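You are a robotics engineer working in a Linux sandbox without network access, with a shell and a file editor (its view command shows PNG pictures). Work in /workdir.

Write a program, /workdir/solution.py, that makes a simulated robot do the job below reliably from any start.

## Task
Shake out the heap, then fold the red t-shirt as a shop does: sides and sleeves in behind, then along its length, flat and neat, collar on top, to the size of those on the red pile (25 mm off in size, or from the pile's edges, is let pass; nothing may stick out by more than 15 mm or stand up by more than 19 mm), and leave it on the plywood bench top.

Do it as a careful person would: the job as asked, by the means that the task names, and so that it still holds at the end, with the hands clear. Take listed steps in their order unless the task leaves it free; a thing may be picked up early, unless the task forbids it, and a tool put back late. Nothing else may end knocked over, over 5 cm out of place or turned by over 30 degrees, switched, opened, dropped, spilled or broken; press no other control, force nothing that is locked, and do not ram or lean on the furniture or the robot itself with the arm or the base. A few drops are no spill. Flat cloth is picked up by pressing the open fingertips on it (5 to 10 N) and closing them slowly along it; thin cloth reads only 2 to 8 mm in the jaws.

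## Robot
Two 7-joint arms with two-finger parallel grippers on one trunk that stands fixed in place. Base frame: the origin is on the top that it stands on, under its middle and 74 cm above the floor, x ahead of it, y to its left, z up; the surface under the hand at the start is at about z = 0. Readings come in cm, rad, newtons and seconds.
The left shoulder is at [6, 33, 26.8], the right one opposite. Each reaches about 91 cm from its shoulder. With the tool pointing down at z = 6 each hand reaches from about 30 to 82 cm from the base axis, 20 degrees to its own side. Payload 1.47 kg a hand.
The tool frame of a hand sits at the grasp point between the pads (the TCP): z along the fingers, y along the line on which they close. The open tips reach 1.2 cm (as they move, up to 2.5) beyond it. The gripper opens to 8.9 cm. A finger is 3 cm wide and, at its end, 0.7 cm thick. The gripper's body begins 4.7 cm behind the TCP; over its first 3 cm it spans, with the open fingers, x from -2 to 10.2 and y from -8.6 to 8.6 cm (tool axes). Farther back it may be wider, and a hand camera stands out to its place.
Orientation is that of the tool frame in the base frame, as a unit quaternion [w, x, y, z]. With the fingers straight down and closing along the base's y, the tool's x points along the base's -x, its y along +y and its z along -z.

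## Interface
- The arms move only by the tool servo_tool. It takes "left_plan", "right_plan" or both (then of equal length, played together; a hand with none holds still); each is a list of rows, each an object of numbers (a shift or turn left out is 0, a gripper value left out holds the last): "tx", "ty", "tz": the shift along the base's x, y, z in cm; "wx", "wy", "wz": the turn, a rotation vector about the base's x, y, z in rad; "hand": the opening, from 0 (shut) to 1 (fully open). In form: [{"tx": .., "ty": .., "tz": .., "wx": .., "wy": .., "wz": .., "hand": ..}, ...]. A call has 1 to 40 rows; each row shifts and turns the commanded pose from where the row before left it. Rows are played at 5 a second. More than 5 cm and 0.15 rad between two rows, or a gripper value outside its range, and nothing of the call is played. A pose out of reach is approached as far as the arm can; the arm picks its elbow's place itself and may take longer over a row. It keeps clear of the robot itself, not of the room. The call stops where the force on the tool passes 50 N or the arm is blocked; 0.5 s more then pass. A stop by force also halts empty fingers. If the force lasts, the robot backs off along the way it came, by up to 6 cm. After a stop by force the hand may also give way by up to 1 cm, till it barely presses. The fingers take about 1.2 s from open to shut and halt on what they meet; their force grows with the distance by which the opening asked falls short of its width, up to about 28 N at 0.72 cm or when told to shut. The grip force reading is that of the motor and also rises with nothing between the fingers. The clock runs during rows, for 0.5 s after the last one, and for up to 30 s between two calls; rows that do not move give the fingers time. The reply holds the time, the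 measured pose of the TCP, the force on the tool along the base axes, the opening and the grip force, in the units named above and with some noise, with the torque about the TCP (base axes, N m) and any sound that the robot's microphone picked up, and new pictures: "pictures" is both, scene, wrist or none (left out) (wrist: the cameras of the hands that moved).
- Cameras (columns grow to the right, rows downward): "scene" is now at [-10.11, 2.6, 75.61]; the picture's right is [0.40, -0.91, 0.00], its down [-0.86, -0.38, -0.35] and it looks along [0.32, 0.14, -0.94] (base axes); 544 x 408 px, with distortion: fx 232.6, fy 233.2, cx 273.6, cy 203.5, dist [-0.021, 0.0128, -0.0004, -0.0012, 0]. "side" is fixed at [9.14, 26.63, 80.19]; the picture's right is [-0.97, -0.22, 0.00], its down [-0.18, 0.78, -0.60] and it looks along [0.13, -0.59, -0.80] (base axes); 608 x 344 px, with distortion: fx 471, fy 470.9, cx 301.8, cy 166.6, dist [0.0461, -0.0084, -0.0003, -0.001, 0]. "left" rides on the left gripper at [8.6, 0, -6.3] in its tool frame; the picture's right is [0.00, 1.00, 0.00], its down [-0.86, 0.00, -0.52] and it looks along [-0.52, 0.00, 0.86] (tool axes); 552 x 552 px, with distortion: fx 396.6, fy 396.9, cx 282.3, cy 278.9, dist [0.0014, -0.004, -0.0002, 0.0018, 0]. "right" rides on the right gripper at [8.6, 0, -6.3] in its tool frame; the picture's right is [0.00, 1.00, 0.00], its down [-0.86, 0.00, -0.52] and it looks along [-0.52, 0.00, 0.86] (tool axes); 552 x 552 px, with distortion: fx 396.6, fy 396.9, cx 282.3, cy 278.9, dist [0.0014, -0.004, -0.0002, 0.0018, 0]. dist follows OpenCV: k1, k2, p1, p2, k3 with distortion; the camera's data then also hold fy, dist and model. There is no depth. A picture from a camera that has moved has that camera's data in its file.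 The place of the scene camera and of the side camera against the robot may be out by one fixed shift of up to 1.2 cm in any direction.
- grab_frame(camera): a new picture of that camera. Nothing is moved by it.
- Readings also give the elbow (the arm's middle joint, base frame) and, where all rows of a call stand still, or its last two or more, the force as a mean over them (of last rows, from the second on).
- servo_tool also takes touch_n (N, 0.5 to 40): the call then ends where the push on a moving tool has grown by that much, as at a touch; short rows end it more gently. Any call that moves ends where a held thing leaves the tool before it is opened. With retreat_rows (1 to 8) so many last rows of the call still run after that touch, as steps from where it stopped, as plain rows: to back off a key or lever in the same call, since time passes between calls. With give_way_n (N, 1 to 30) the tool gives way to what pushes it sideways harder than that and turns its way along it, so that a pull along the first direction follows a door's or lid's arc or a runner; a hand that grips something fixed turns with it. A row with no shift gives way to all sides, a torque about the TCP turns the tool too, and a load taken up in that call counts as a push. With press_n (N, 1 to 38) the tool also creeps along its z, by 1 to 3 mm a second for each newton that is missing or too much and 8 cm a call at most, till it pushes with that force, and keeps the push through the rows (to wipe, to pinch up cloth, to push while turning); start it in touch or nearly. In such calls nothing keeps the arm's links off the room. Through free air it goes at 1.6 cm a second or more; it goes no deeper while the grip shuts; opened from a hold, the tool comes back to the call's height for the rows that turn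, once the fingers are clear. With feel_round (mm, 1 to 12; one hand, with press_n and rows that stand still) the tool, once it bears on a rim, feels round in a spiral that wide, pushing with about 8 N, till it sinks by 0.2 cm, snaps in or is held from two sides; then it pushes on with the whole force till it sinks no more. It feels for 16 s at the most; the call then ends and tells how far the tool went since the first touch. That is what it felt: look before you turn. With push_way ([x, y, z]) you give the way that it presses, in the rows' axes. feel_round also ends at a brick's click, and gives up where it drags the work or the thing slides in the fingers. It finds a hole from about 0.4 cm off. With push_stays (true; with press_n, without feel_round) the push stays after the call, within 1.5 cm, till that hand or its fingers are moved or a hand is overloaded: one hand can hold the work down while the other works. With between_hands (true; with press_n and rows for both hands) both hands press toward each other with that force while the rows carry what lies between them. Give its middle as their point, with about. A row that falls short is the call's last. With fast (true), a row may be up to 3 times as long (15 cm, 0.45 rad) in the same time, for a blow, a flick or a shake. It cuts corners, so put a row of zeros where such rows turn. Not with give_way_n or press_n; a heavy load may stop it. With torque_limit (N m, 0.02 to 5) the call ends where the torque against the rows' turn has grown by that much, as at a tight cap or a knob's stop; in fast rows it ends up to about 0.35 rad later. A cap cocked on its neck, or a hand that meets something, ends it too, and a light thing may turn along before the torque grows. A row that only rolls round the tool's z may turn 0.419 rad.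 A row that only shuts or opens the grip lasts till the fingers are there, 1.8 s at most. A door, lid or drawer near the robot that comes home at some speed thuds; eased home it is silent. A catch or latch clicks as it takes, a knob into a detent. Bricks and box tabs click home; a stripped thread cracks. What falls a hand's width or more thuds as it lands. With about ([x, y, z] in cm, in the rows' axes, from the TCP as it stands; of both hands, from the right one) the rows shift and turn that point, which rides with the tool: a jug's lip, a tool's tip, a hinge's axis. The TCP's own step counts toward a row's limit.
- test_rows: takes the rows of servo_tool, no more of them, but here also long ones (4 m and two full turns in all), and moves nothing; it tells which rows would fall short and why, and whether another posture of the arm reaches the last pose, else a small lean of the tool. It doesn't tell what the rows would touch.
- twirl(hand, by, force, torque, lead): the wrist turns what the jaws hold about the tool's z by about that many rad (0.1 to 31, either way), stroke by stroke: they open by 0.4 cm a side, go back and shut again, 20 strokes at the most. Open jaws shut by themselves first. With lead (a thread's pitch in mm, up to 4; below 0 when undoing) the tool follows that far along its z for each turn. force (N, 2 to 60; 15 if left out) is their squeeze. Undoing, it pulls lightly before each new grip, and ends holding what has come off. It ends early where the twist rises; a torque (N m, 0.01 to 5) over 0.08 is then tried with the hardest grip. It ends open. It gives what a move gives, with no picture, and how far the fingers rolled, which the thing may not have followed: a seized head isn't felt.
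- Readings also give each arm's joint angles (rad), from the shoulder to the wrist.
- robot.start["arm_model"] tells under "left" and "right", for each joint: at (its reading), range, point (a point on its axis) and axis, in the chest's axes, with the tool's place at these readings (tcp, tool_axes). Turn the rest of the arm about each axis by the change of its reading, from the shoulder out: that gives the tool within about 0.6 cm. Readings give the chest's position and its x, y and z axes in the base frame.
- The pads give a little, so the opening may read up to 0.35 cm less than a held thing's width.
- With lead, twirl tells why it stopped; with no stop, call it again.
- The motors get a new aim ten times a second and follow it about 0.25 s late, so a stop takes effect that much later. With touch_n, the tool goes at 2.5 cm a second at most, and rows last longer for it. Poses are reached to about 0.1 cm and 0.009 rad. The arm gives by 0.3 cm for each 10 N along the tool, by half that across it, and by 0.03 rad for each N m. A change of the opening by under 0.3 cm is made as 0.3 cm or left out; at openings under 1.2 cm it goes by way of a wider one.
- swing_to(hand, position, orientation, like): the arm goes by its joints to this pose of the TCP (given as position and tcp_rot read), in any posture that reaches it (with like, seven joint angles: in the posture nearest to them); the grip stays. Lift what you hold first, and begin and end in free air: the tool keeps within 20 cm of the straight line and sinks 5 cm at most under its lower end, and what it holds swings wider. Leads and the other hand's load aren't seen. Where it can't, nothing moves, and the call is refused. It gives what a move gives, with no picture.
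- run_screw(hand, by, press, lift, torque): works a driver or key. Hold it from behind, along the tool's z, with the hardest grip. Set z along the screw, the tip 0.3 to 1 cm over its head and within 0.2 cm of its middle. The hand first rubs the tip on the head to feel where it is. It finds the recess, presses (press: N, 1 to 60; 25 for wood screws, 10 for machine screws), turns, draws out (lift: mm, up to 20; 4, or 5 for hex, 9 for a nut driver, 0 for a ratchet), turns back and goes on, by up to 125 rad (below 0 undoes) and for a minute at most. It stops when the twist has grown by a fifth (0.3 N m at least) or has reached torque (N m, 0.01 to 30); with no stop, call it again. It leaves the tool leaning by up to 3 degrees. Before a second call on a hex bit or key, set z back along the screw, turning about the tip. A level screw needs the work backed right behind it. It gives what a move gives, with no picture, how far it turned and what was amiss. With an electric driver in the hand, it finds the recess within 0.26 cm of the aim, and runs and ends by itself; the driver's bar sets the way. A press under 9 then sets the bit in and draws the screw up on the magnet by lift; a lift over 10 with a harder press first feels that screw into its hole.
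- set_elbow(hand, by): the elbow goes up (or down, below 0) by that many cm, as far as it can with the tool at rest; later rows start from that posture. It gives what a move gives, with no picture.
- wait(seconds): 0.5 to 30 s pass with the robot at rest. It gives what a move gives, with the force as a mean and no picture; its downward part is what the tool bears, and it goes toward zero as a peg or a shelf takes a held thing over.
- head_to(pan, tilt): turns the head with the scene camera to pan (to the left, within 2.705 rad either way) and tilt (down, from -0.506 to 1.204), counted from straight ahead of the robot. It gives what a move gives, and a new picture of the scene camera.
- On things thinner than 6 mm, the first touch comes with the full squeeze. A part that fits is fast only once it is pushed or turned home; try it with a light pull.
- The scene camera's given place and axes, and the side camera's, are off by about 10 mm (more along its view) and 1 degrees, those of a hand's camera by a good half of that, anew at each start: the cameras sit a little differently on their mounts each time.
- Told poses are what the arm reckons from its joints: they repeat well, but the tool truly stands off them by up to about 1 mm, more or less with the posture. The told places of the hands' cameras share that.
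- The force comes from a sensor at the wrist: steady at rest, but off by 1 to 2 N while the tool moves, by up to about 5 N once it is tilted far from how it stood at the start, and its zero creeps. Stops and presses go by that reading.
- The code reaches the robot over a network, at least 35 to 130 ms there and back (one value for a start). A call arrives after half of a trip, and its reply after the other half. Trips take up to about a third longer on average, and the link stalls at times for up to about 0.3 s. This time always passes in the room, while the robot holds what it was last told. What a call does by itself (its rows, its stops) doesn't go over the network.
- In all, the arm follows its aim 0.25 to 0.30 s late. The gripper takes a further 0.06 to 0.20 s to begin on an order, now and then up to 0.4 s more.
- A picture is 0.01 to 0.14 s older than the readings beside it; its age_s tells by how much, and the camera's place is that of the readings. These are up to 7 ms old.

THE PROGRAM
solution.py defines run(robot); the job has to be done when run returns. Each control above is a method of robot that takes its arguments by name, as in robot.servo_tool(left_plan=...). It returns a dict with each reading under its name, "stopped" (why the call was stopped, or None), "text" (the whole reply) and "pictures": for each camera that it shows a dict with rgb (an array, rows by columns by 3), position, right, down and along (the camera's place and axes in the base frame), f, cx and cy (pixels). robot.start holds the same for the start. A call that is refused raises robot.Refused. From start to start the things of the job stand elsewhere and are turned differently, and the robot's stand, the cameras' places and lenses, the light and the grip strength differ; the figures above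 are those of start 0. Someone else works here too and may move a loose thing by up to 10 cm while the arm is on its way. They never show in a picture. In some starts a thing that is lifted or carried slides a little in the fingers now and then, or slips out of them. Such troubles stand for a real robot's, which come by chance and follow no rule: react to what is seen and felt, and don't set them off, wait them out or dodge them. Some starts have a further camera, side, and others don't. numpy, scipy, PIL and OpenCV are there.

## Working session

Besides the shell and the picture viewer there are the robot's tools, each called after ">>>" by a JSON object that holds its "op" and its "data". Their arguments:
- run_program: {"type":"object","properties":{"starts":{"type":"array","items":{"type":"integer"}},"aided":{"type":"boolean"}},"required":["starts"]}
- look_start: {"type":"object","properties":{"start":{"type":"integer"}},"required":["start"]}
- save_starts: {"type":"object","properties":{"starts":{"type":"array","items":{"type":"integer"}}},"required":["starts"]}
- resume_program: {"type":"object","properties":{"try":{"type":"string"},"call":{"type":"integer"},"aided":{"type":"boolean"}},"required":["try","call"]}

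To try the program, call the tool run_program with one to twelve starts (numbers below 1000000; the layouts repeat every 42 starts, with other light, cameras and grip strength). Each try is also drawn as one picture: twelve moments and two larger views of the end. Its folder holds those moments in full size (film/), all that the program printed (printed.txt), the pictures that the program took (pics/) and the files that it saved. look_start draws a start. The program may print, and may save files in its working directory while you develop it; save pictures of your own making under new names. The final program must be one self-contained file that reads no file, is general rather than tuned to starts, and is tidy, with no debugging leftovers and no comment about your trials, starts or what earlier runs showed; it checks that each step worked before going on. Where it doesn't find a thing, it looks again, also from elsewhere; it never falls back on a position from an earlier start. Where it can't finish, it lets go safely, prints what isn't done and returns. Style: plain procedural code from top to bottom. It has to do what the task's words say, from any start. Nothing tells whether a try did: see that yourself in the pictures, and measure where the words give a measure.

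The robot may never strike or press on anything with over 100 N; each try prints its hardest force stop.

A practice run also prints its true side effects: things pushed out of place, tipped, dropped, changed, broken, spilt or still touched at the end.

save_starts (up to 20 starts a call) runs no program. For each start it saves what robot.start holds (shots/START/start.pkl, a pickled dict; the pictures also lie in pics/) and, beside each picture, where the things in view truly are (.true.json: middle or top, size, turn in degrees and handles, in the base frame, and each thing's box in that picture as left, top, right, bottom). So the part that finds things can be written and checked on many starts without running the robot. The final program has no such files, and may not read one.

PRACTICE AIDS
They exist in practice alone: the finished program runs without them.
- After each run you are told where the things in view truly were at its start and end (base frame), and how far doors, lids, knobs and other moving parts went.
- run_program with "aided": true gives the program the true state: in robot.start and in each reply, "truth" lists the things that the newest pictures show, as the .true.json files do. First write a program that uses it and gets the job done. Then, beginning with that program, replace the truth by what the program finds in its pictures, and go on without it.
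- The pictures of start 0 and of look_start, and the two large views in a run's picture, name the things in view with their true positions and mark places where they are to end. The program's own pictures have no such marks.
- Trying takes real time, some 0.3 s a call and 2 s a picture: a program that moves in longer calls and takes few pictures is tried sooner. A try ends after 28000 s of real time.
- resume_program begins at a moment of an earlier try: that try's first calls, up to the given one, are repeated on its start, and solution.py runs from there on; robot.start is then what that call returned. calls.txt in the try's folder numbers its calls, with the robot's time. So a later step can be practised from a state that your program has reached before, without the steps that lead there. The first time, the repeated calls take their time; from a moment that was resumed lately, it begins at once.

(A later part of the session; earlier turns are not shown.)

```bash
cd /workdir; cat dev/p/5_cloth.py
```

```text
# ---------------------------------------------------------------- handling cloth

TIPS = np.array([0.0, 0.0, 2.4])   # where the fingers end, in the tool frame
AHEAD, LEFT = np.eye(3)[:2]
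ALONG, SQUARE, KEPT = 1.0, 1j, -1j   # how the jaws close, against the line between the hands; KEPT is square without a twist


def tips(hand):
    p, R = pose(hand)
    return p + R @ TIPS


def lead(keys, step):
    """Legs of one row each that lead the fingertips of both hands through keys, step apart at the most.

    A key holds a point by hand. It may hold "jaws" (ALONG, SQUARE or KEPT), "lean" (of the fingers), "step" and "pause".
    """
    ways, dislikes, pauses = {hand: [tips(hand)] for hand in HANDS}, {hand: [] for hand in HANDS}, []
    for key in keys:
        count = int(max(np.linalg.norm(key[hand] - ways[hand][-1]) for hand in HANDS) / key.get("step", step)) + 1
        for hand in HANDS:
            ways[hand] += list(np.linspace(ways[hand][-1], key[hand], count + 1)[1:])
        lines = flat(np.subtract(ways["left"], ways["right"]))
        for hand, line in product(HANDS, lines[-count:]):
            rating = (0.6 if "lean" in key else 0.3) * angle(FINGERS, solid(key.get("lean", 0j), -1.0)) + 40 * over(-CAMERA_SIDE[:, 2])
            if key.get("jaws") == KEPT:
                rating += angle(JAW_LINE, solid(1j * line * np.sign((flat(pose(hand)[1][:, 1]) / lines[0]).imag)))
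            elif key.get("jaws"):
                rating += 0.8 * off_line(JAW_LINE, solid(key["jaws"] * line))
            dislikes[hand].append(rating)
        pauses += [False] * (count - 1) + [key.get("pause", False)]
    legs = choose_poses({hand: ways[hand][1:] for hand in HANDS}, dislikes, TIPS, 120.0)
    return [dict(leg, step=14.0, pause=pause) for leg, pause in zip(legs, pauses)]


def level(span, place, height, line=1j, **more):
    """A key with both hands level, span apart; line is the direction from the right hand to the left."""
    return dict({hand: solid(place + 0.5 * SIDE[hand] * span * line, height) for hand in HANDS}, **more)


def release(away=0j):
    """Legs that open both hands and draw them off the cloth, first in the direction away, and then uncross the arms."""
    low = [hand for hand in HANDS if tips(hand)[2] < 15]
    legs = [dict({hand: shifted(hand, solid(1.7 * away)) for hand in low}, open=dict.fromkeys(HANDS, 3.5), rows=3, step=4.0),
            dict({hand: shifted(hand, solid(3.0 * away, 4.0) - 2 * pose(hand)[1][:, 2]) for hand in low}, step=4.0)]
    for hand in low:
        if SIDE[hand] * tips(hand)[1] < -12:
            legs.append({hand: easy_pose(hand, (tips(hand)[0] - 2.0, 5.0 * SIDE[hand], 20.0)), OTHER[hand]: shifted(OTHER[hand], 18 * UP)})
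    return legs


def look_down(robot, near, first=()):
    """Two pictures from above of the bench round near. The legs first are played beforehand."""
    eyes, dislikes = {}, {}
    for hand in HANDS:
        y = SIDE[hand] * np.clip(SIDE[hand] * near.imag + 16.0, 5.0, 52.0)
        eyes[hand] = [np.array([np.clip(near.real - 3.5, 34.0, 42.0), y, 67.0])]
        gaze = np.array([near.real - 2.0, 0.8 * y + 0.2 * near.imag, 0.0]) - eyes[hand][0]
        dislikes[hand] = [6 * angle(GAZE, gaze) + 1.2 * angle(CAMERA_SIDE * [1, 1, 0], AHEAD)]
    return list(move(robot, *first, *choose_poses(eyes, dislikes, LENS), pictures="wrist").values())


def look_at(robot, hand, eye, target, first=()):
    """One hand's picture from eye of the bench round target. The legs first are played beforehand."""
    other = next((leg[OTHER[hand]] for leg in first[::-1] if OTHER[hand] in leg), pose(OTHER[hand]))
    station = options_at(hand, eye, 2 * angle(GAZE, solid(target) - eye) + 0.3 * off_line(JAW_LINE, LEFT), LENS, 300)
    pick = easiest_way(hand, [station], [posture(OTHER[hand], *other)[0]], 3.0)[0]
    return [move(robot, *first, {hand: (station["p"][pick], station["R"][pick])}, pictures="wrist")[hand]]


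def find_shirt(robot, near, away=0j):
    """Let go of the shirt and look at it, round near at first and then from elsewhere, until most of its rim is seen."""
    pictures, shirt = look_down(robot, near, release(away)), None
    for place in (28 + 1j * ROOM["middle"], 45 + 1j * (ROOM["middle"] + 30), 45 + 1j * (ROOM["middle"] - 30), None):
        shirt = shirt_in(pictures)
        if place is None or shirt and shirt["seen"] > 0.8:
            break
        pictures += look_down(robot, shirt["places"].mean() if shirt and len(pictures) == 2 else place)
    if not shirt:
        raise Mishap("the shirt was not seen")
    return shirt


def pinch_poses(grips, cameras=0j):
    """Poses for grips, and how awkward they are. grips gives, by hand, a place and the direction in which the jaws close.

    cameras is the side on which the hands' cameras should be, if that matters.
    """
    upright = 0.6 * angle(FINGERS, -UP) + 2000 * abs(JAW_LINE[:, 2]) + 200 * over(-0.3 - CAMERA_SIDE[:, 2]) + 150 * over(-CAMERA_SIDE @ solid(cameras))
    ways = {hand: [solid(place, 0.7)] for hand, (place, _) in grips.items()}
    dislikes = {hand: [upright + 1.5 * off_line(JAW_LINE, solid(jaws))] for hand, (_, jaws) in grips.items()}
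    poses = {hand: (p + 1.5 * np.clip(4 * R[2, 0], -1, 1) * R[:, 0], R) for hand, (p, R) in choose_poses(ways, dislikes, TIPS)[0].items()}
    costs, balls, _ = zip(*[strain(hand, *poses[hand]) for hand in grips])
    skew = sum(off_line(poses[hand][1][:, 1], solid(jaws)) + 0.3 * angle(poses[hand][1][:, 2], -UP) for hand, (_, jaws) in grips.items())
    return poses, sum(costs) + 0.03 * skew + (into_each_other(*balls) if len(grips) == 2 else 0)


def pinch(robot, grips, opening=4.5, cameras=0j, clear=6.0):
    """Pick up cloth from the bench. The hands come in clear above it."""
    poses = pinch_poses(grips, cameras)[0]
    move(robot, dict({hand: (p + clear * UP, R) for hand, (p, R) in poses.items()}, open=dict.fromkeys(grips, opening)),
         dict({hand: (p + 2.5 * UP, R) for hand, (p, R) in poses.items()}, step=4.0), dict(poses, step=2.0))
    if any(np.linalg.norm(pose(hand)[0] - p) > 1.5 for hand, (p, _) in poses.items()):
        raise Mishap("a hand did not get down to the shirt")
    move(robot, {"rows": 2}, {"open": dict.fromkeys(grips, 0.0)}, {}, press_n=7.0, push_way=[0, 0, -1])
    if not all(map(holds, grips)):
        raise Mishap("the fingers did not catch the shirt")


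def across_corner(tip, inward):
    return tip + 2.8 * inward, 1j * inward


def take_trailing(robot, hand, eye, target, first, grip_on):
    """Play the legs first, look from eye at the part of the shirt that trails on the bench, and pinch it where grip_on says."""
    for _ in range(3):
        shirt, first = shirt_in(look_at(robot, hand, eye, target, first)), []
        if not shirt:
            eye, target = eye + 8 * UP, 0.6 * target + 0.4 * flat(tips(OTHER[hand]))
            continue
        try:
            pinch(robot, {hand: grip_on(shirt)})
            log_grip(hand)  # DEV
            return
        except Mishap as mishap:
            print("Trying again:", mishap)
            first = [{"open": {hand: 3.5}, "rows": 3}, {hand: shifted(hand, 9 * UP), "step": 4.5}]
    raise Mishap("the shirt's end was not caught")


def jerks(span, place, height, jaws=None):
    """Keys that shake the hanging shirt."""
    return [level(span - by, place, height - drop, jaws=jaws, step=14.0) for by, drop in ((7, 10), (2, 0)) * 2]


def draw_taut(robot, span, most, place, height, jaws=None):
    """Raise the shirt in both hands, span apart at first, and draw it taut. Gives the length of the held edge."""
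    move(robot, *lead([level(span, place, height, jaws=jaws), level(span + 16, place, height, jaws=jaws, step=99.0)], 8.0)[:-1])
    apart = {hand: shifted(hand, min(19.5, (most - span) / 2) * SIDE[hand] * LEFT) for hand in HANDS}
    move(robot, dict(apart, step=0.5), touch_n=3.0)
    log('  length', round(np.linalg.norm(tips("left") - tips("right")), 1))  # DEV
    return np.linalg.norm(tips("left") - tips("right"))


def carry(robot, keys, step):
    """Lead the shirt through keys; at each pause and at the end, check that both hands still hold it."""
    legs = lead(keys, step)
    ends = [k + 1 for k, leg in enumerate(legs) if leg["pause"] or leg is legs[-1]]
    for first, end in zip([0] + ends, ends):
        move(robot, *legs[first:end], pictures=DEV.get('pics', 'none'))
        if not all(map(holds, HANDS)):
            raise Mishap("the shirt slipped out of a hand")


def laying(span, y, depth, jaws=None):
    """Keys that swing the shirt, which hangs by depth from both hands, toward the robot, and then lay it away from there."""
    end, height = ROOM["lay_end"], depth + 3.0
    stops = [(42.5, height, True), (NEAREST + 3.0, height, False), (end - 4.0, 5.0, False), (end, 1.7, False)]
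    return [level(span, x + 1j * y, z, jaws=jaws, pause=pause) for x, z, pause in stops]


# ---------------------------------------------------------------- shaking out

def pick_up(robot, shirt):
    """Take a part of the heap that sticks out far and that a hand gets at easily. Gives that hand."""
    choices = []
    for turn in np.radians(np.arange(0, 360, 20)):
        tip, inward = corner_of(shirt, np.exp(1j * turn))
        bulk = (abs(shirt["places"] - tip) < 7.0).sum() / 16 + sum(over(40 - 6 * abs(tip - missed)) for missed in ROOM["missed"])
        for hand in HANDS:
            point = solid(tip + 3.0 * inward, 3.0)
            cost = strain(hand, *easy_pose(hand, point))[0] + 0.2 * over(25 - point[0])
            choices.append((bulk + 10 * cost + 0.2 * np.linalg.norm(point - shoulder_of(hand)), hand, tip, inward))
    _, hand, tip, inward = min(choices, key=lambda choice: choice[0])
    ROOM["missed"].append(tip)
    pinch(robot, {hand: across_corner(tip, inward)}, 6.0, clear=10.0)
    ROOM["missed"].clear()
    return hand


def take_lowest(robot, holder):
    """Let the shirt hang from one hand, trail its lowest end onto the bench and take that with the other hand.

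    Gives about how much cloth there is between the hands.
    """
    hand, side = OTHER[holder], SIDE[holder]
    start = 27.0 + 1j * between(-17.0 * side, ROOM["free"], 16.0)
    end = ROOM["far"] + 2.0 if ROOM["open_ahead"] else min(56.0, ROOM["far"] - 9.0)
    end += 1j * between(start.imag + 42.0 * side, ROOM["free"], 6.0)
    travel = end - start
    way = [solid(0.5 * (flat(tips(holder)) + start), max(45.0, tips(holder)[2])), solid(start, 88.0), solid(start, 81.0), solid(start, 86.0), solid(start, 82.0),
           solid(start + 0.7 * travel, 82.0 - 0.62 * abs(travel)), solid(end, 81.0 - abs(travel))]
    aside = solid(45.0 + 1j * (start.imag - 34.0 * side), 40.0)
    first = [{"open": {hand: 3.5}, "rows": 3 if holds(hand) else 1}] + lead([{holder: point, hand: aside} for point in way], 8.0)
    near = start + 10 * travel / abs(travel)
    take_trailing(robot, hand, solid(near + 8.0 - 9j * side, 54.0), near + 4.0, first, lambda shirt: across_corner(*corner_of(shirt, -travel)))
    return abs(end - flat(tips(hand))) + tips(holder)[2]


def shake_out(robot, shirt, cut):
    """Get the shirt into the hands by its two farthest ends, shake it and lay it down. Gives how it lies then.

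    A shirt whose cut is seen is out of reach; it is taken by its hem's corner with the hand from the other side.
    """
    if cut:
        holder = HANDS[int(cut["turn"].imag < 0)]
        pinch(robot, {holder: across_corner(*corner_of(shirt, 1.0 - 2j * SIDE[holder]))})
    else:
        holder = OTHER[pick_up(robot, shirt)]
        take_lowest(robot, OTHER[holder])
    y = between(0.0, ROOM["free"], 38.0)
    span = draw_taut(robot, np.clip(take_lowest(robot, holder) - 16.0, 43.0, 60.0), 82.0, 42.5 + 1j * y, 58.0)
    carry(robot, jerks(span, 42.5 + 1j * y, 58.0) + laying(span - 1.5, y, 46.0), 7.0)
    return find_shirt(robot, ROOM["lay_end"] - 24.0 + 1j * y)


# ---------------------------------------------------------------- spreading

def holding_line(holder):
    """Where across the bench a hand holds its shoulder while the hem is laid down for the other hand."""
    return between(-12.0 * SIDE[holder], ROOM["free"], 27.0) + 12.0 * SIDE[holder]


def shoulder_grips(shirt, cut):
    """Grips on both shoulders, or None if the hands cannot get at them."""
    holder, choices = ROOM["collar"], []
    for side, mark in product((1, -1), (65.4 - 14.2j, 62.3 - 20.5j)):
        marks = {holder: 65.4 + 14.2j * side, OTHER[holder]: mark.real + 1j * side * mark.imag}
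        grips = {}
        for hand in HANDS:
            tip, inward = edge_at(shirt, cut["origin"] + cut["turn"] * marks[hand])
            grips[hand] = tip + 2.2 * inward, 1j * inward
        cost = pinch_poses(grips)[1] + 0.2 * over(2.0 - (grips["left"][0] - grips["right"][0]).imag)
        choices.append((cost + 0.15 * (abs(mark.imag) - 14.2) * np.sign(0.85 - cut["shoulders"][-side]), grips))
    log('  shoulders', [(round(float(c[0]), 1), 0) for c in choices], cut['shoulders'])  # DEV
    cost, grips = min(choices, key=lambda choice: choice[0])
    return grips if cost < 9.0 else None


def hem_grip(shirt, side):
    """A grip on the trailing hem, a little way in from its corner on one side."""
    corner = corner_of(shirt, -1.0 + 0.8j * side)[0]
    ring = shirt["rim"][abs(abs(shirt["rim"] - corner) - 7.5) < 1.0]
    tip, inward = edge_at(shirt, min(ring, key=lambda place: side * place.imag, default=corner))
    log('  hem', np.round([corner, tip, inward], 1))  # DEV
    return tip + 2.1 * inward, 1j * inward


def spread(robot, grips):
    """Shake the shirt by its shoulders, change one hand to the hem, and lay the shirt across the bench."""
    holder = ROOM["collar"]
    hand, side, y = OTHER[holder], SIDE[holder], holding_line(holder)
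    pinch(robot, grips)
    span = np.linalg.norm(tips("left") - tips("right")) - 3.0
    place = 41.0 + 1j * (y - 17.0 * side)
    span = draw_taut(robot, span, span + 16.0, place, 74.0, ALONG)
    middle = 1j * (y - 0.5 * side * span)
    carry(robot, jerks(span, place, 74.0, ALONG) + [level(span - 1.0, place, 74.0, jaws=ALONG, pause=True)] + [level(span - 1.0, x + middle, z, jaws=ALONG) for x, z in ((24.0, 67.0), (55.0, 37.0))], 7.0)
    first = [{"open": {hand: 3.5}, "rows": 3}]
    take_trailing(robot, hand, solid(27.0 + 1j * (y - 12.0 * side), 42.0), 28.0 + 1j * (y + 3.0 * side), first, lambda shirt: hem_grip(shirt, side))
    place = 40.0 + 1j * ROOM["middle"]
    span = draw_taut(robot, 52.0, 76.0, place, 62.0, SQUARE)
    carry(robot, jerks(span, place, 62.0, SQUARE) + laying(span - 1.0, ROOM["middle"] - 1.5 * side, 48.0, SQUARE), 7.0)
    return read_spread(find_shirt(robot, ROOM["lay_end"] - 24.0 + 1j * ROOM["middle"]))


def neck_seam(robot, cut):
    """How clearly the front's neckline is seen on the lying shirt."""
    neck = cut["origin"] + cut["turn"] * (61.0 + 3j * cut["side"])
    pictures = look_at(robot, ROOM["collar"], solid(neck, 30.0), neck)
    depth = seam_depth(pictures, cut["origin"], cut["turn"], cut["side"], FRONT_NECK)
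    log('  neck', round(float(depth), 1), 'true front', true_front_up())  # DEV
    DEV['cut'] = cut; ROOM['cut'] = cut  # DEV
    if true_front_up() is not None: return 9.0 if true_front_up() else 0.0  # DEV
    return depth


def lift_by_fold(robot, cut):
    """Pinch the line of the near side's fold. Gives the span to keep, where across the bench, and keys that lift the shirt and shake it."""
    collar = ROOM["collar"]
    inward = -1j * SIDE[collar] * cut["turn"]
    pinch(robot, {collar: (cut["shoulder"], inward), OTHER[collar]: (cut["hem"], inward)})
    span, y = abs(flat(tips("left") - tips("right"))) + DEV['var']['stretch'], ROOM["middle"] - 1.5 * SIDE[collar]
    rising = [level(span - 1.5, 33.0 + 1j * y, 25.0, jaws=KEPT), level(span, 36.0 + 1j * y, 63.0, jaws=KEPT)]
    return span, y, rising + jerks(span + 2.0, 36.0 + 1j * y, 63.0, KEPT)


def turn_over(robot, cut):
    """Lay the spread shirt on its other face."""
    span, y, keys = lift_by_fold(robot, cut)
    carry(robot, keys + laying(span, y, 48.0, KEPT), 7.0)
    far = {hand: flat(tips(hand)) for hand in HANDS}
    return dict(read_spread(find_shirt(robot, ROOM["lay_end"] - 24.0 + 1j * ROOM["middle"])), far=far)


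# ---------------------------------------------------------------- folding

def fold_sides(robot, cut):
    """Lift the shirt, front up, by its near fold, and lay it forth and back, so that both sides and sleeves go beneath."""
    span, y, keys = lift_by_fold(robot, cut)
    width, far = ROOM["size"][1], min(ROOM["lay_end"] - 1.0, 57.0) + 1j * y
    height = width + DEV['var']['more']
    keys += [level(span, far - 22.0, 60.0, jaws=KEPT, pause=True), level(span, far - 22.0, 52.0, jaws=KEPT), level(span, far, height, jaws=KEPT, step=5.0, pause=True)]
    for t, h in ((0.35, 0.75), (0.65, 0.47), (0.93, 0.12), (1.0, 0.0)):
        keys.append(level(span, far - t * (height + 0.3), 1.7 + h * (height - 1.7), jaws=KEPT, lean=0.6 * t, step=4.0))
    carry(robot, keys, 7.0)
    strip = measure(find_shirt(robot, far - 12.0, -1.0), 1j * SIDE[ROOM["collar"]])
    if abs(strip["width"] - width) > 5.0 or abs(strip["length"] - LENGTH) > 6.0:
        raise Mishap("the sides did not fold in neatly")
    return strip


def draw_under(robot, strip, keep, stops):
    """Pinch both edges of the strip, keep from its collar's end, and lead them through stops: so far toward the hem, so high."""
    along, side = strip["along"], SIDE[ROOM["collar"]]
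    fold = strip["middle"] + along * (strip["length"] / 2 - keep)
    near = HANDS[int(fold.imag - side * stops[-1][0] / 2 > 0)]
    outward = -1j * side * along * (strip["width"] / 2 - DEV['var']['inset'])
    log('  length fold', near, np.round(fold, 1), stops)  # DEV
    pinch(robot, {near: (fold - outward, along), OTHER[near]: (fold + outward, along)}, DEV['var']['opening'], cameras=1.0)
    line = flat(tips("left") - tips("right"))
    span, line = abs(line) + DEV['var']['stretch2'], line / abs(line)
    carry(robot, [level(span, fold - by * along, z, line, jaws=KEPT, lean=0.6 * along * (z < 5)) for by, z in stops], DEV['var']['speed'])
    return measure(find_shirt(robot, fold - (stops[-1][0] - keep / 2) * along, -0.6 * along), along)


def fold_length(robot, strip):
    """Lift the strip where it is to fold, and swing that fold on over the hem, so that the hem's half goes beneath."""
    keep = ROOM["size"][0] + DEV['var']['longer']
    hang = strip["length"] - keep - DEV['var']['opening'] / 2
    h, s = hang + DEV['var']['height'], DEV['var']['shift']
    stops = [(-0.6 * s, 0.6 * h), (-s, h - 2.0), (7.0 - s, h), (15.0 - s, h - 0.5), (hang + 9.0 - s, 4.5), (hang + 13.0 - s, 2.4)]
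    return draw_under(robot, strip, keep, np.round(stops, 1).tolist())


def flip(robot, grips, pivot, outward, flatter, short, lean, speed, opening):
    """Pinch the cloth, and turn it over the line through pivot that is square to outward."""
    pinch(robot, grips, opening, cameras=DEV['var']['cameras'])
    radii = {hand: ((flat(tips(hand)) - pivot) / outward).real for hand in HANDS}
    keys = []
    for turn in np.radians([30, 60, 90, 120, 150, 180]):
        keys.append({hand: solid(flat(tips(hand)) - outward * (radii[hand] - short / 2) * (1 - np.cos(turn)), 2.4 + flatter * (radii[hand] - short / 2) * np.sin(turn)) for hand in HANDS})
        keys[-1].update(jaws=KEPT, lean=lean * outward * turn / np.pi)
    carry(robot, keys, speed)


def fold_flap(robot, cut):
    side, collar, shirt = cut["side"], ROOM["collar"], cut["shirt"]
    far = (cut["far"][collar] - cut["far"][OTHER[collar]])
    outward = 1j * side * far / abs(far)
    tip, inward = corner_of(shirt, outward + 0.3 * far / abs(far))
    grips = {collar: (tip + 2.8 * inward, outward), OTHER[collar]: (cut["corner"] + (2.2 - 2.6j * side) * far / abs(far), outward)}
    pivot = cut["far"][collar] + outward * (ROOM["size"][1] - 0.5)
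    log('  flap', np.round([grips[h][0] for h in HANDS], 1), np.round(pivot, 1), pinch_poses(grips)[1])
    flip(robot, grips, pivot, outward, 0.85, 3.0, 0.6, 6.0, 4.0)
    return measure(find_shirt(robot, pivot - 14 * outward + 1j * (ROOM["middle"] - pivot.imag), -0.6 * outward), 1j * side)


def fold_over(robot, strip):
    along, side = strip["along"], SIDE[ROOM["collar"]]
    top = strip["middle"] + along * strip["length"] / 2
    outward = -1j * side * along * (strip["width"] / 2 - 2.4)
    near = ROOM["collar"] if DEV['var']['near'] else OTHER[ROOM["collar"]]
    grips = {near: (top - 4.5 * along - outward, along), OTHER[near]: (top - 4.5 * along + outward, along)}
    DEV['var']['cameras'] = 1.0
    flip(robot, grips, top - along * (ROOM["size"][0] - 0.5), along, 0.8, 3.0, 0.6, 10.0, 4.0)
    return measure(find_shirt(robot, top - along * 54, -0.6 * along), -along)
```

>>> {"op": "resume_program", "data": {"try": "017_start2", "call": 54, "aided": true}}

```text
start 2: the program crashed; ended at 210 s after 12 calls; force stops 0; side effects: shirt basket was pushed out of place; stage tee is still touched; picture: runs/022_start2/film.png
truly, at the start (base frame, cm): plywood bench top top [34.0, -27.0, 0.0], turned -90.0 degrees; red t-shirt middle [19.4, -11.6, 4.6], its own corners (two of the hem, then the upper outer ends) [[29.2, -15.9, 0.2], [26.0, -14.0, 0.2], [29.0, -7.7, 3.0], [28.9, -9.0, 0.4]], the middle of its top edge [13.5, -9.5, 7.9], 12% lying open; washing basket middle [33.4, 15.3, 4.3], turned 176.0 degrees; folded red t-shirt middle [16.5, -68.6, 3.7], turned -83.0 degrees; folded red t-shirt middle [18.0, -67.3, 1.7], turned -86.0 degrees; shirt board middle [17.2, -68.1, 0.4], turned -84.0 degrees
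truly, at the end (base frame, cm): plywood bench top top [34.0, -27.0, 0.0], turned -90.0 degrees; red t-shirt middle [52.2, 3.2, 0.7], its own corners (two of the hem, then the upper outer ends) [[58.5, -33.9, 0.3], [41.2, -30.5, 1.4], [49.2, 20.9, 1.4], [44.9, 20.3, 0.6]], the middle of its top edge [55.1, 33.1, 0.2], 55% lying open; dice trick leaflet middle [45.9, 71.0, 17.3], turned -90.0 degrees
Traceback (most recent call last):
  File "solution.py", line 1296, in run
    ROOM['lay_end'] = 66.0; cut = turn_over(robot, ROOM['cut']); package = fold_over(robot, fold_flap(robot, cut)); look_closely(robot, solid(package['middle']), height=45.0)
                                                                           ~~~~~~~~~^^^^^^^^^^^^^^^^^^^^^^^^^^^^^^
  File "solution.py", line 1241, in fold_over
    flip(robot, grips, top - along * (ROOM["size"][0] - 0.5), along, 0.8, 3.0, 0.6, 10.0, 4.0)
    ~~~~^^^^^^^^^^^^^^^^^^^^^^^^^^^^^^^^^^^^^^^^^^^^^^^^^^^^^^^^^^^^^^^^^^^^^^^^^^^^^^^^^^^^^^
  File "solution.py", line 1219, in flip
    carry(robot, keys, speed)
    ~~~~~^^^^^^^^^^^^^^^^^^^^
  File "solution.py", line 1025, in carry
    move(robot, *legs[first:end], pictures=DEV.get('pics', 'none'))
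    ~~~~^^^^^^^^^^^^^^^^^^^^^^^^^^^^^^^^^^^^^^^^^^^^^^^^^^^^^^^^^^^
  File "solution.py", line 374, in move
    rows = plan_leg(at, joints, leg)
  File "solution.py", line 342, in plan_leg
    raise Mishap(f"the {hand} arm has no room")
<run_path>.Mishap: the right arm has no room
```

```bash
cd /workdir; cat dev/p/0_head.py dev/p/1_arms.py dev/p/2_eyes.py
```

```text
"""Shake out the red t-shirt and fold it to the size of the shirts on the red pile.

Lengths are in cm, places in the base frame.
"""
from itertools import product

import cv2
import numpy as np
from scipy.spatial.transform import Rotation

HANDS = ("left", "right")
SIDE = {"left": 1, "right": -1}
OTHER = {"left": "right", "right": "left"}
UP = np.array([0.0, 0.0, 1.0])
FULL_OPENING = 8.88
LENGTH = 68.7    # of the t-shirt
NEAREST = 19.0   # how close to the trunk the hands can hold it up

NOW = {}    # the robot's latest readings
ROOM = {}   # what is known of the bench and the things on it


class Mishap(Exception):
    """A step did not work; the text says how."""


def unit(v):
    return v / (np.linalg.norm(v, axis=-1, keepdims=True) + 1e-9)


def dot(a, b):
    return (a * b).sum(-1)


def over(v):
    return np.maximum(v, 0.0)


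def angle(a, b):
    return np.degrees(np.arccos(np.clip(dot(unit(np.asarray(a, float)), unit(np.asarray(b, float))), -1, 1)))


def between(value, limits, margin):
    """The value nearest to the given one that keeps a margin from both limits, or else their middle."""
    return float(np.clip(value, min(limits[0] + margin, np.mean(limits)), max(limits[1] - margin, np.mean(limits))))


def at_height(p, z):
    return np.array([p[0], p[1], z], float)


# ---------------------------------------------------------------- choosing poses

def tool_axes(yaw, tilt, roll):
    """The fingers lean by tilt toward the heading yaw; at roll 0 the camera is on that side."""
    angles = np.stack(np.broadcast_arrays(yaw, 180.0 - tilt, roll + 180.0), -1).reshape(-1, 3)
    return Rotation.from_euler("ZYZ", angles, degrees=True).as_matrix()


AXES = np.concatenate([tool_axes(np.arange(0, 360, 10), 0, 0),
                       tool_axes(*np.meshgrid(np.arange(0, 360, 15), np.r_[20, 13:105:13], np.arange(0, 360, 30)))])
CAMERA_SIDE, JAW_LINE, FINGERS = AXES[:, :, 0], AXES[:, :, 1], AXES[:, :, 2]
HAND_BALLS = np.array([[0, 0, -24.6], [0, 0, -18], [0, 0, -12], [-6, 0, -11], [10, 0, -8], [0, 4, -6], [0, -4, -6], [0, 0, -0.5]])
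BALL_RADII = np.array([7.0, 7.5, 9.5, 7.5, 6.5, 6.0, 5.5, 5.0, 5.0, 3.0, 3.5, 3.0, 3.0, 1.5])


def shoulder_of(hand):
    return np.array([6.0, 33.0 * SIDE[hand], 26.8])


def arm_balls(hand, elbow, wrist, p, R):
    """The middles of balls that cover an arm, from the shoulder to the fingers."""
    upper = [shoulder_of(hand) + t * (elbow - shoulder_of(hand)) for t in (0.3, 0.65, 1)]
    lower = [elbow + t * (wrist - elbow) for t in (0.35, 0.7, 1)]
    return np.concatenate([np.stack(upper + lower, -2), p[..., None, :] + HAND_BALLS @ np.swapaxes(R, -1, -2)], -2)


def into_walls(balls):
    radii = BALL_RADII[:, None]
    return (over(ROOM["low"] + radii - balls) + over(balls + radii - ROOM["high"])).max((-1, -2))


def into_things(balls):
    return sum(over(BALL_RADII - np.linalg.norm(over(low - balls) + over(balls - high), axis=-1))[..., 3:].max(-1)
               for low, high in ROOM["boxes"].values())


def into_each_other(balls, others):
    squares = dot(balls, balls)[..., None] - 2 * balls @ np.swapaxes(others, -1, -2) + dot(others, others)[..., None, :]
    gaps = np.sqrt(over(squares)) - BALL_RADII[:, None] - BALL_RADII
    return over(2.0 - gaps.min((-1, -2)))


def posture(hand, p, R):
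    """For tool poses, with the elbow up: the arm's balls, the span from shoulder to wrist and the joint angles."""
    upper_arm, forearm = 29.77, 35.12
    along = R[..., 2]
    reach = p - 24.65 * along - shoulder_of(hand)
    fore, offset = unit(p - shoulder_of(hand)) - 0.5 * UP, 0.0
    for _ in range(8):
        offset = unit(offset + 2.0 * unit(fore - dot(fore, along)[..., None] * along))
        wrist = reach - 7.6 * offset
        span = np.linalg.norm(wrist, axis=-1)
        out = unit(wrist * [1, 1, 0])
        s = np.clip(span, 8.0, upper_arm + forearm - 0.04)
        rise = np.arcsin(wrist[..., 2] / span) + np.arccos((upper_arm ** 2 + s * s - forearm ** 2) / (2 * upper_arm * s))
        pitch = rise - np.arccos((s * s - upper_arm ** 2 - forearm ** 2) / (2 * upper_arm * forearm)) - 0.2225
        fore = np.cos(pitch)[..., None] * out + np.sin(pitch)[..., None] * UP
    elbow = upper_arm * (np.cos(rise)[..., None] * out + np.sin(rise)[..., None] * UP)
    hinge, across = np.cross(along, offset), np.cross(out, UP)
    sense = -SIDE[hand]
    joints = np.stack([sense * np.arctan2(out[..., 1], out[..., 0]), 1.3935 - rise, 0 * rise, rise - pitch + 0.1775,
                       sense * np.arctan2(dot(np.cross(across, hinge), fore), dot(across, hinge)),
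                       np.arccos(np.clip(dot(fore, along), -1, 1)),
                       sense * np.arctan2(dot(np.cross(offset, R[..., 0]), along), dot(offset, R[..., 0]))], -1)
    return arm_balls(hand, shoulder_of(hand) + elbow, shoulder_of(hand) + wrist, p, R), span, joints


def strain(hand, p, R):
    """How far tool poses go beyond the arm's easy range or into the room and its things; with their balls and joint angles."""
    balls, span, joints = posture(hand, p, R)
    cost = into_walls(balls) + into_things(balls) + 0.1 * over(span - 57.0) + 2 * over(span - 62.5) + over(21.0 - span)
    cost += 0.3 * over(-3.0 - balls[..., 2, 0]) + 0.2 * over(24.0 - np.linalg.norm((balls[..., 5, :] - shoulder_of(hand))[..., :2], axis=-1))
    cost += 10 * (over(abs(joints[..., [0, 4, 6]]) - [2.2, 2.0, 2.5]).sum(-1) + over(abs(joints[..., 5] - 1.45) - 0.9))
    return cost, balls, joints


def options_at(hand, point, dislike, offset, count):
    """The best poses that bring the tool's point offset to point. dislike rates each of AXES, in degrees."""
    allowed = dislike < dislike.min() + 90
    R = AXES[allowed]
    p = np.asarray(point, float) - R @ np.asarray(offset, float)
    cost, balls, joints = strain(hand, p, R)
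    cost = dislike[allowed] + 25 * cost + 3 * abs(joints[:, 6])
    best = np.argsort(cost)[:count]
    return {"p": p[best], "R": R[best], "cost": cost[best], "balls": balls[best], "joints": joints[best]}


def easiest_way(hand, stations, others, effort):
    """Which of the options to take at each station, for little strain and little joint travel, clear of the other arm."""
    before, total, links = posture(hand, *pose(hand))[2][None], np.zeros(1), []
    before[0, 6] = NOW[hand + "_joint angles"][6]
    for station, other in zip(stations, others):
        joints = station["joints"]
        costs = total + effort * (dot(joints, joints)[:, None] - 2 * joints @ before.T + dot(before, before))
        links.append(costs.argmin(1))
        before, total = joints, costs.min(1) + station["cost"] + (0 if other is None else 25 * into_each_other(station["balls"], other))
    picks = [total.argmin()]
    for link in links[:0:-1]:
        picks.insert(0, link[picks[0]])
    return picks


def choose_poses(ways, dislikes, offset=(0, 0, 0), effort=3.0):
    """Legs that lead a point of each tool through the points of its way. dislikes holds, by hand, a rating for each point."""
    stations = {hand: [options_at(hand, *at, offset, 300) for at in zip(ways[hand], dislikes[hand])] for hand in ways}
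    count = len(next(iter(ways.values())))
    balls = {hand: [None if hand in ways else posture(hand, *pose(hand))[0]] * count for hand in HANDS}
    legs = [{} for _ in range(count)]
    for hand in (list(ways) * 2)[:2 * len(ways) - 1]:
        for k, pick in enumerate(easiest_way(hand, stations[hand], balls[OTHER[hand]], effort)):
            legs[k][hand], balls[hand][k] = (stations[hand][k]["p"][pick], stations[hand][k]["R"][pick]), stations[hand][k]["balls"][pick]
    return legs


def choose_pose(hand, point, dislike, offset=(0, 0, 0)):
    station = options_at(hand, point, dislike, offset, 100)
    pick = easiest_way(hand, [station], [None], 3.0)[0]
    return station["p"][pick], station["R"][pick]


def off_line(directions, line):
    return 90 - abs(90 - angle(directions, line))


def easy_pose(hand, point):
    """A pose with the fingers as far down as is easy and the camera on the side away from the shoulder."""
    out = unit((np.asarray(point) - shoulder_of(hand)) * [1, 1, 0])
    return choose_pose(hand, point, 0.5 * angle(FINGERS, -UP) + off_line(JAW_LINE, np.cross(out, UP)))


def rest_pose(hand):
    return easy_pose(hand, (43.0, 31.0 * SIDE[hand], 34.0))


# ---------------------------------------------------------------- moving

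DETOURS = np.array([[0, 0, 0], [6, 0, 0], [13, 0, 0], [-7, 0, 0], [0, 0, 10], [4, 10, 0], [4, -10, 0]], float)


def pose(hand):
    w, x, y, z = NOW[hand + "_tcp_rot"]
    return np.array(NOW[hand + "_position"], float), Rotation.from_quat([x, y, z, w]).as_matrix()


def shifted(hand, by):
    p, R = pose(hand)
    return p + by, R


def holds(hand):
    return 0.1 < NOW[hand + "_grip_width"] < 2.5 and NOW[hand + "_grasp_force"] > 0.8


def turn_about(axis, angles):
    K = np.cross(np.eye(3), axis)
    return np.eye(3) + np.sin(angles)[..., None, None] * K + (1 - np.cos(angles))[..., None, None] * (K @ K)


def chain(hand, joints):
    """For rows of joint angles: the tool's pose, and a point on each joint's axis and that axis."""
    model = ROOM["arms"][hand]
    R, t = np.eye(3), np.zeros((len(joints), 3)) + NOW["chest position"]
    points, axes = [], []
    for point, axis, change in zip(np.array(model["point"]), unit(np.array(model["axis"])), (joints - model["at"]).T):
        points.append(t + R @ point)
        R = R @ turn_about(axis, change)
        axes.append(R @ axis)
        t = points[-1] - R @ point
    return t + R @ np.array(model["tcp"]), R @ np.transpose(model["tool_axes"]), np.stack(points, 1), np.stack(axes, 1)


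def rehearse(hand, joints, p, R):
    """Follow paths as the arm's servo does. Gives, along each, the joint angles, the balls and the shortfall."""
    joints = np.tile(joints, (len(p), 1))
    low, high = np.transpose(ROOM["arms"][hand]["range"])
    trace = []
    for k in range(p.shape[1]):
        for _ in range(2):
            tcp, axes_now, points, axes = chain(hand, joints)
            error = np.c_[p[:, k] - tcp, 15 * np.cross(axes_now, R[:, k], axis=1).sum(-1)]
            J = np.concatenate([np.cross(axes, tcp[:, None] - points), 30 * axes], -1)
            step = J @ np.linalg.solve(J.swapaxes(1, 2) @ J + np.eye(6), error[..., None])
            joints = np.clip(joints + np.clip(step[..., 0], -0.4, 0.4), low + 0.1, high - 0.03)
        trace.append((joints, arm_balls(hand, points[:, 3], points[:, 5], p[:, k], R[:, k]), np.linalg.norm(error, axis=1)))
    return [np.stack(item, 1) for item in zip(*trace)]


def route(start, goal, detour, long_way, n):
    """n + 1 poses from start to goal, bent aside by detour, the tool rolling the short or the long way round."""
    t = np.linspace(0, 1, n + 1)
    p = start[0] + np.outer(t, goal[0] - start[0]) + np.outer(4 * t * (1 - t), detour)
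    fingers = start[1][:, 2], goal[1][:, 2]
    leaning = turn_about(unit(np.cross(*fingers)), t * np.radians(angle(*fingers))) @ start[1]
    rest = leaning[-1].T @ goal[1]
    roll = np.arctan2(rest[1, 0], rest[0, 0])
    return p, leaning @ turn_about(UP, t * (roll - long_way * np.copysign(2 * np.pi, roll)))


def row_count(way, step):
    p, R = way
    turn = np.sqrt(((R[1:] - R[:-1]) ** 2).sum((1, 2)) / 2).max() * (len(p) - 1)
    return int(np.ceil(max(np.linalg.norm(np.diff(p, axis=0), axis=1).max() * (len(p) - 1) / step, turn / 0.33, 0.01) - 1e-6))


def plan_leg(at, joints, leg):
    """The rows of one leg for both hands. at and joints, the state before it, are brought up to date."""
    goal = {hand: leg.get(hand, at[hand]) for hand in HANDS}
    ways, traces, costs = {}, {}, {}
    for hand in HANDS:
        free = hand in leg and "step" not in leg
        rolls = (0, 1) if dot(at[hand][1][:, 0], goal[hand][1][:, 0]) < 0.5 else (0,)
        ways[hand] = [(detour, long_way) for detour in DETOURS[:None if free else 1] for long_way in rolls]
    n = 1 + max(row_count(route(at[hand], goal[hand], *ways[hand][-1], 12), 7.0) for hand in HANDS)
    for hand in HANDS:
        p, R = map(np.array, zip(*[route(at[hand], goal[hand], *way, n) for way in ways[hand]]))
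        traces[hand] = _, balls, short = rehearse(hand, joints[hand], p[:, 1:], R[:, 1:])
        trouble = 3 * into_walls(balls) + into_things(balls) + over(short - 1.0) + 0.3 * over(-6.0 - balls[..., 2, 0])
        costs[hand] = trouble.sum(1) + [0.06 * np.linalg.norm(detour) + long_way for detour, long_way in ways[hand]]
    clash = into_each_other(traces["left"][1][:, None], traces["right"][1][None]).sum(-1)
    total = costs["left"][:, None] + costs["right"] + clash
    best = dict(zip(HANDS, np.unravel_index(total.argmin(), total.shape)))
    n = max([leg.get("rows", 1)] + [row_count(route(at[hand], goal[hand], *ways[hand][best[hand]], 12), leg.get("step", 9.0)) for hand in HANDS])
    rows = {}
    for hand in HANDS:
        depth = into_walls(traces[hand][1][best[hand]])
        log_plan(hand, depth, traces[hand][2][best[hand]], traces[hand][1][best[hand]], clash[best['left'], best['right']], ways[hand][best[hand]])  # DEV
        if depth.max() > max(3.0, depth[0] + 0.5):
            raise Mishap(f"the {hand} arm has no room")
        p, R = route(at[hand], goal[hand], *ways[hand][best[hand]], n)
        steps = np.c_[np.diff(p, axis=0), Rotation.from_matrix(R[1:] @ R[:-1].swapaxes(1, 2)).as_rotvec()]
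        rows[hand] = [dict(zip(("tx", "ty", "tz", "wx", "wy", "wz"), step)) for step in steps.tolist()]
        if hand in leg.get("open", {}):
            rows[hand][0]["hand"] = float(leg["open"][hand] / FULL_OPENING)
        at[hand], joints[hand] = goal[hand], traces[hand][0][best[hand], -1]
    return rows


def swing(robot, hand, p, R):
    """Swing an arm to a pose, into the posture with the elbow up and the wrist unwound."""
    x, y, z, w = Rotation.from_matrix(R).as_quat().tolist()
    NOW.update(robot.swing_to(hand=hand, position=p.tolist(), orientation=[w, x, y, z], like=posture(hand, p, R)[2].tolist()))


def move(robot, *legs, pictures="none", **options):
    """Play legs one after the other and return the new pictures.

    A leg holds a pose under each moving hand's name. It may hold "open" (the opening, by hand), "rows" (their least
    number) and "step" (cm a row; such a leg is kept straight).
    """
    for hand in HANDS:
        if abs(NOW[hand + "_joint angles"][2]) > 1.5 and pose(hand)[0][2] > 20 and not holds(hand):
            swing(robot, hand, *pose(hand))
        sag = posture(hand, *pose(hand))[0][2] - NOW[hand + "_elbow"]
        if np.linalg.norm(sag) > 11.0 and sag[2] > 1.5:
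            NOW.update(robot.set_elbow(hand=hand, by=float(sag[2])))
    at = {hand: pose(hand) for hand in HANDS}
    joints = {hand: np.array(NOW[hand + "_joint angles"]) for hand in HANDS}
    plans = {hand: [] for hand in HANDS if any(hand in leg or hand in leg.get("open", {}) for leg in legs)}
    for leg in legs:
        rows = plan_leg(at, joints, leg)
        for hand in plans:
            plans[hand] += rows[hand]
    count = max(map(len, plans.values()))
    for first in range(0, count, 40):
        part = {hand + "_plan": rows[first:first + 40] for hand, rows in plans.items()}
        fast = any(np.linalg.norm([row["tx"], row["ty"], row["tz"]]) > 4.99
                   or np.linalg.norm([row["wx"], row["wy"], row["wz"]]) > 0.149 for rows in part.values() for row in rows)
        NOW.update(robot.servo_tool(**part, **options, fast=fast, pictures=pictures if first + 40 >= count else "none"))
        if NOW["stopped"] and not ("touch_n" in options and "as much as was asked" in NOW["stopped"]):
            raise Mishap("a move " + NOW["stopped"].split(";")[0])
    return {name: dict(picture, name=name, readings=dict(NOW, pictures=None)) for name, picture in NOW["pictures"].items()}

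# ---------------------------------------------------------------- seeing

LENS = np.array([8.6, 0.0, -6.3])             # a hand camera's place in its tool frame
GAZE = AXES @ np.array([-0.33, 0.0, 0.94])    # the middle of what it sees ahead of the fingers


def view_pose(hand, eye, target):
    return choose_pose(hand, eye, 2 * angle(GAZE, np.subtract(target, eye)), LENS)


def camera_axes(picture):
    return np.array([picture["right"], picture["down"], picture["along"]], float)


def camera_matrix(picture):
    return np.array([[picture["f"], 0, picture["cx"]], [0, picture.get("fy", picture["f"]), picture["cy"]], [0, 0, 1.0]])


def project(picture, points):
    seen = (np.asarray(points, float) - picture["position"]) @ camera_axes(picture).T
    x, y = (np.clip(seen[..., k] / np.maximum(seen[..., 2], 1e-3), -2, 2) for k in (0, 1))
    k1, k2, p1, p2, k3 = picture.get("dist", np.zeros(5))
    r2 = x * x + y * y
    gain = 1 + r2 * (k1 + r2 * (k2 + r2 * k3))
    bent = np.stack([x * gain + 2 * p1 * x * y + p2 * (r2 + 2 * x * x), y * gain + p1 * (r2 + 2 * y * y) + 2 * p2 * x * y], -1)
    K = camera_matrix(picture)
    return bent * [K[0, 0], K[1, 1]] + K[:2, 2]


def rays(picture, pixels):
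    flat = cv2.undistortPoints(np.asarray(pixels, float).reshape(-1, 1, 2), camera_matrix(picture),
                               np.asarray(picture.get("dist", np.zeros(5)), float)).reshape(-1, 2)
    return unit(np.c_[flat, np.ones(len(flat))] @ camera_axes(picture))


def behind_robot(picture):
    """The pixels of a picture that the robot covers."""
    if "covered" in picture:
        return picture["covered"]
    covered = np.zeros(picture["rgb"].shape[:2], np.uint8)
    readings = picture["readings"]
    balls = [((4.0 - 0.15 * z, 0.0, z), 4.5) for z in range(0, 60, 4)]
    for hand in HANDS:
        p, R, points, _ = chain(hand, np.array([readings[hand + "_joint angles"]]))
        arm = list(zip(arm_balls(hand, points[:, 3], points[:, 5], p, R)[0], np.minimum(BALL_RADII, 7.0) + 0.5))
        balls += [(at_height(shoulder_of(hand), z), 7.0) for z in range(2, 28, 5)] + (arm[:5] if hand == picture["name"] else arm)
    for middle, radius in balls:
        seen = camera_axes(picture) @ (np.asarray(middle) - picture["position"])
        if seen[2] > max(radius, 0.55 * np.linalg.norm(seen)):
            size = picture["f"] * radius / seen[2] * np.sqrt(np.linalg.norm(seen) / seen[2])
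            cv2.circle(covered, project(picture, middle).astype(int).tolist(), int(size), 1, -1)
    if picture["name"] in HANDS:
        half = readings[picture["name"] + "_grip_width"] / 22
        side = np.array([[half + 0.10, 0.10], [half + 0.20, 0.45], [half + 0.38, 0.75]])
        outline = np.r_[side, side[::-1] * [-1, 1]] * picture["f"] + [picture["cx"], picture["cy"]]
        cv2.fillPoly(covered, [outline.astype(np.int32)], 1)
    picture["covered"] = covered > 0
    return picture["covered"]


def log_colours(picture):
    if "colours" not in picture:
        picture["colours"] = np.log(cv2.GaussianBlur(picture["rgb"].astype(np.float32), (0, 0), 0.8) + 4)
    return picture["colours"]


def cleaned(mask, size=3):
    return cv2.morphologyEx(mask.astype(np.uint8), cv2.MORPH_OPEN, cv2.getStructuringElement(cv2.MORPH_ELLIPSE, (size, size)))


def red(picture):
    return cv2.morphologyEx(cleaned(log_colours(picture) @ [1, -1.55, 0.55] > 0.4), cv2.MORPH_CLOSE, np.ones((3, 3), np.uint8))


def warmth(picture):
    return cv2.blur(log_colours(picture) @ [1, -1.25, 0.25], (3, 3))


def grey(picture):
    return cleaned(warmth(picture) < ROOM["wood"][picture["name"]] - 0.075, 5)


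def brightness(picture):
    return log_colours(picture) @ [0.6, 0.3, 0.1]


def grid(xs, ys, z):
    return np.stack(np.broadcast_arrays(np.asarray(xs, float)[:, None], np.asarray(ys, float), z), -1)


def sample(picture, values, points):
    """A picture's values at a grid of points in the room; NaN where a point is not in view."""
    uv = project(picture, points).astype(np.float32)
    values = np.where(behind_robot(picture), np.nan, values).astype(np.float32)
    return cv2.remap(values, uv[..., 0], uv[..., 1], cv2.INTER_LINEAR, borderValue=np.nan)


def merged(pictures, quality, points):
    """The mean of a quality, such as red, over the pictures that show each point."""
    layers = np.array([sample(picture, quality(picture), points) for picture in pictures])
    count = np.isfinite(layers).sum(0)
    return np.where(count > 0, np.nansum(layers, 0) / np.maximum(count, 1), np.nan)


def blobs(mask, least):
    """The connected parts of a mask that have at least so many cells, the largest first."""
    count, labels, stats, _ = cv2.connectedComponentsWithStats(mask.astype(np.uint8), connectivity=4)
    return [labels == k for k in 1 + np.argsort(-stats[1:, 4]) if stats[k, 4] >= least]


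def rectangle(points):
    """The smallest rectangle round level points: its middle, long axis, length, width and corners."""
    box = cv2.boxPoints(cv2.minAreaRect(np.asarray(points)[:, :2].astype(np.float32))).astype(float)
    long, short = sorted((box[1] - box[0], box[2] - box[1]), key=np.linalg.norm, reverse=True)
    return {"middle": at_height(box.mean(0), 0), "axis": at_height(unit(long), 0), "length": np.linalg.norm(long),
            "width": np.linalg.norm(short), "corners": box}


def set_box(name, points, top, margin=0.0):
    """Note something that the arms have to keep clear of."""
    ROOM["boxes"][name] = at_height(points.min(0) - margin, -10.0), at_height(points.max(0) + margin, top)
```

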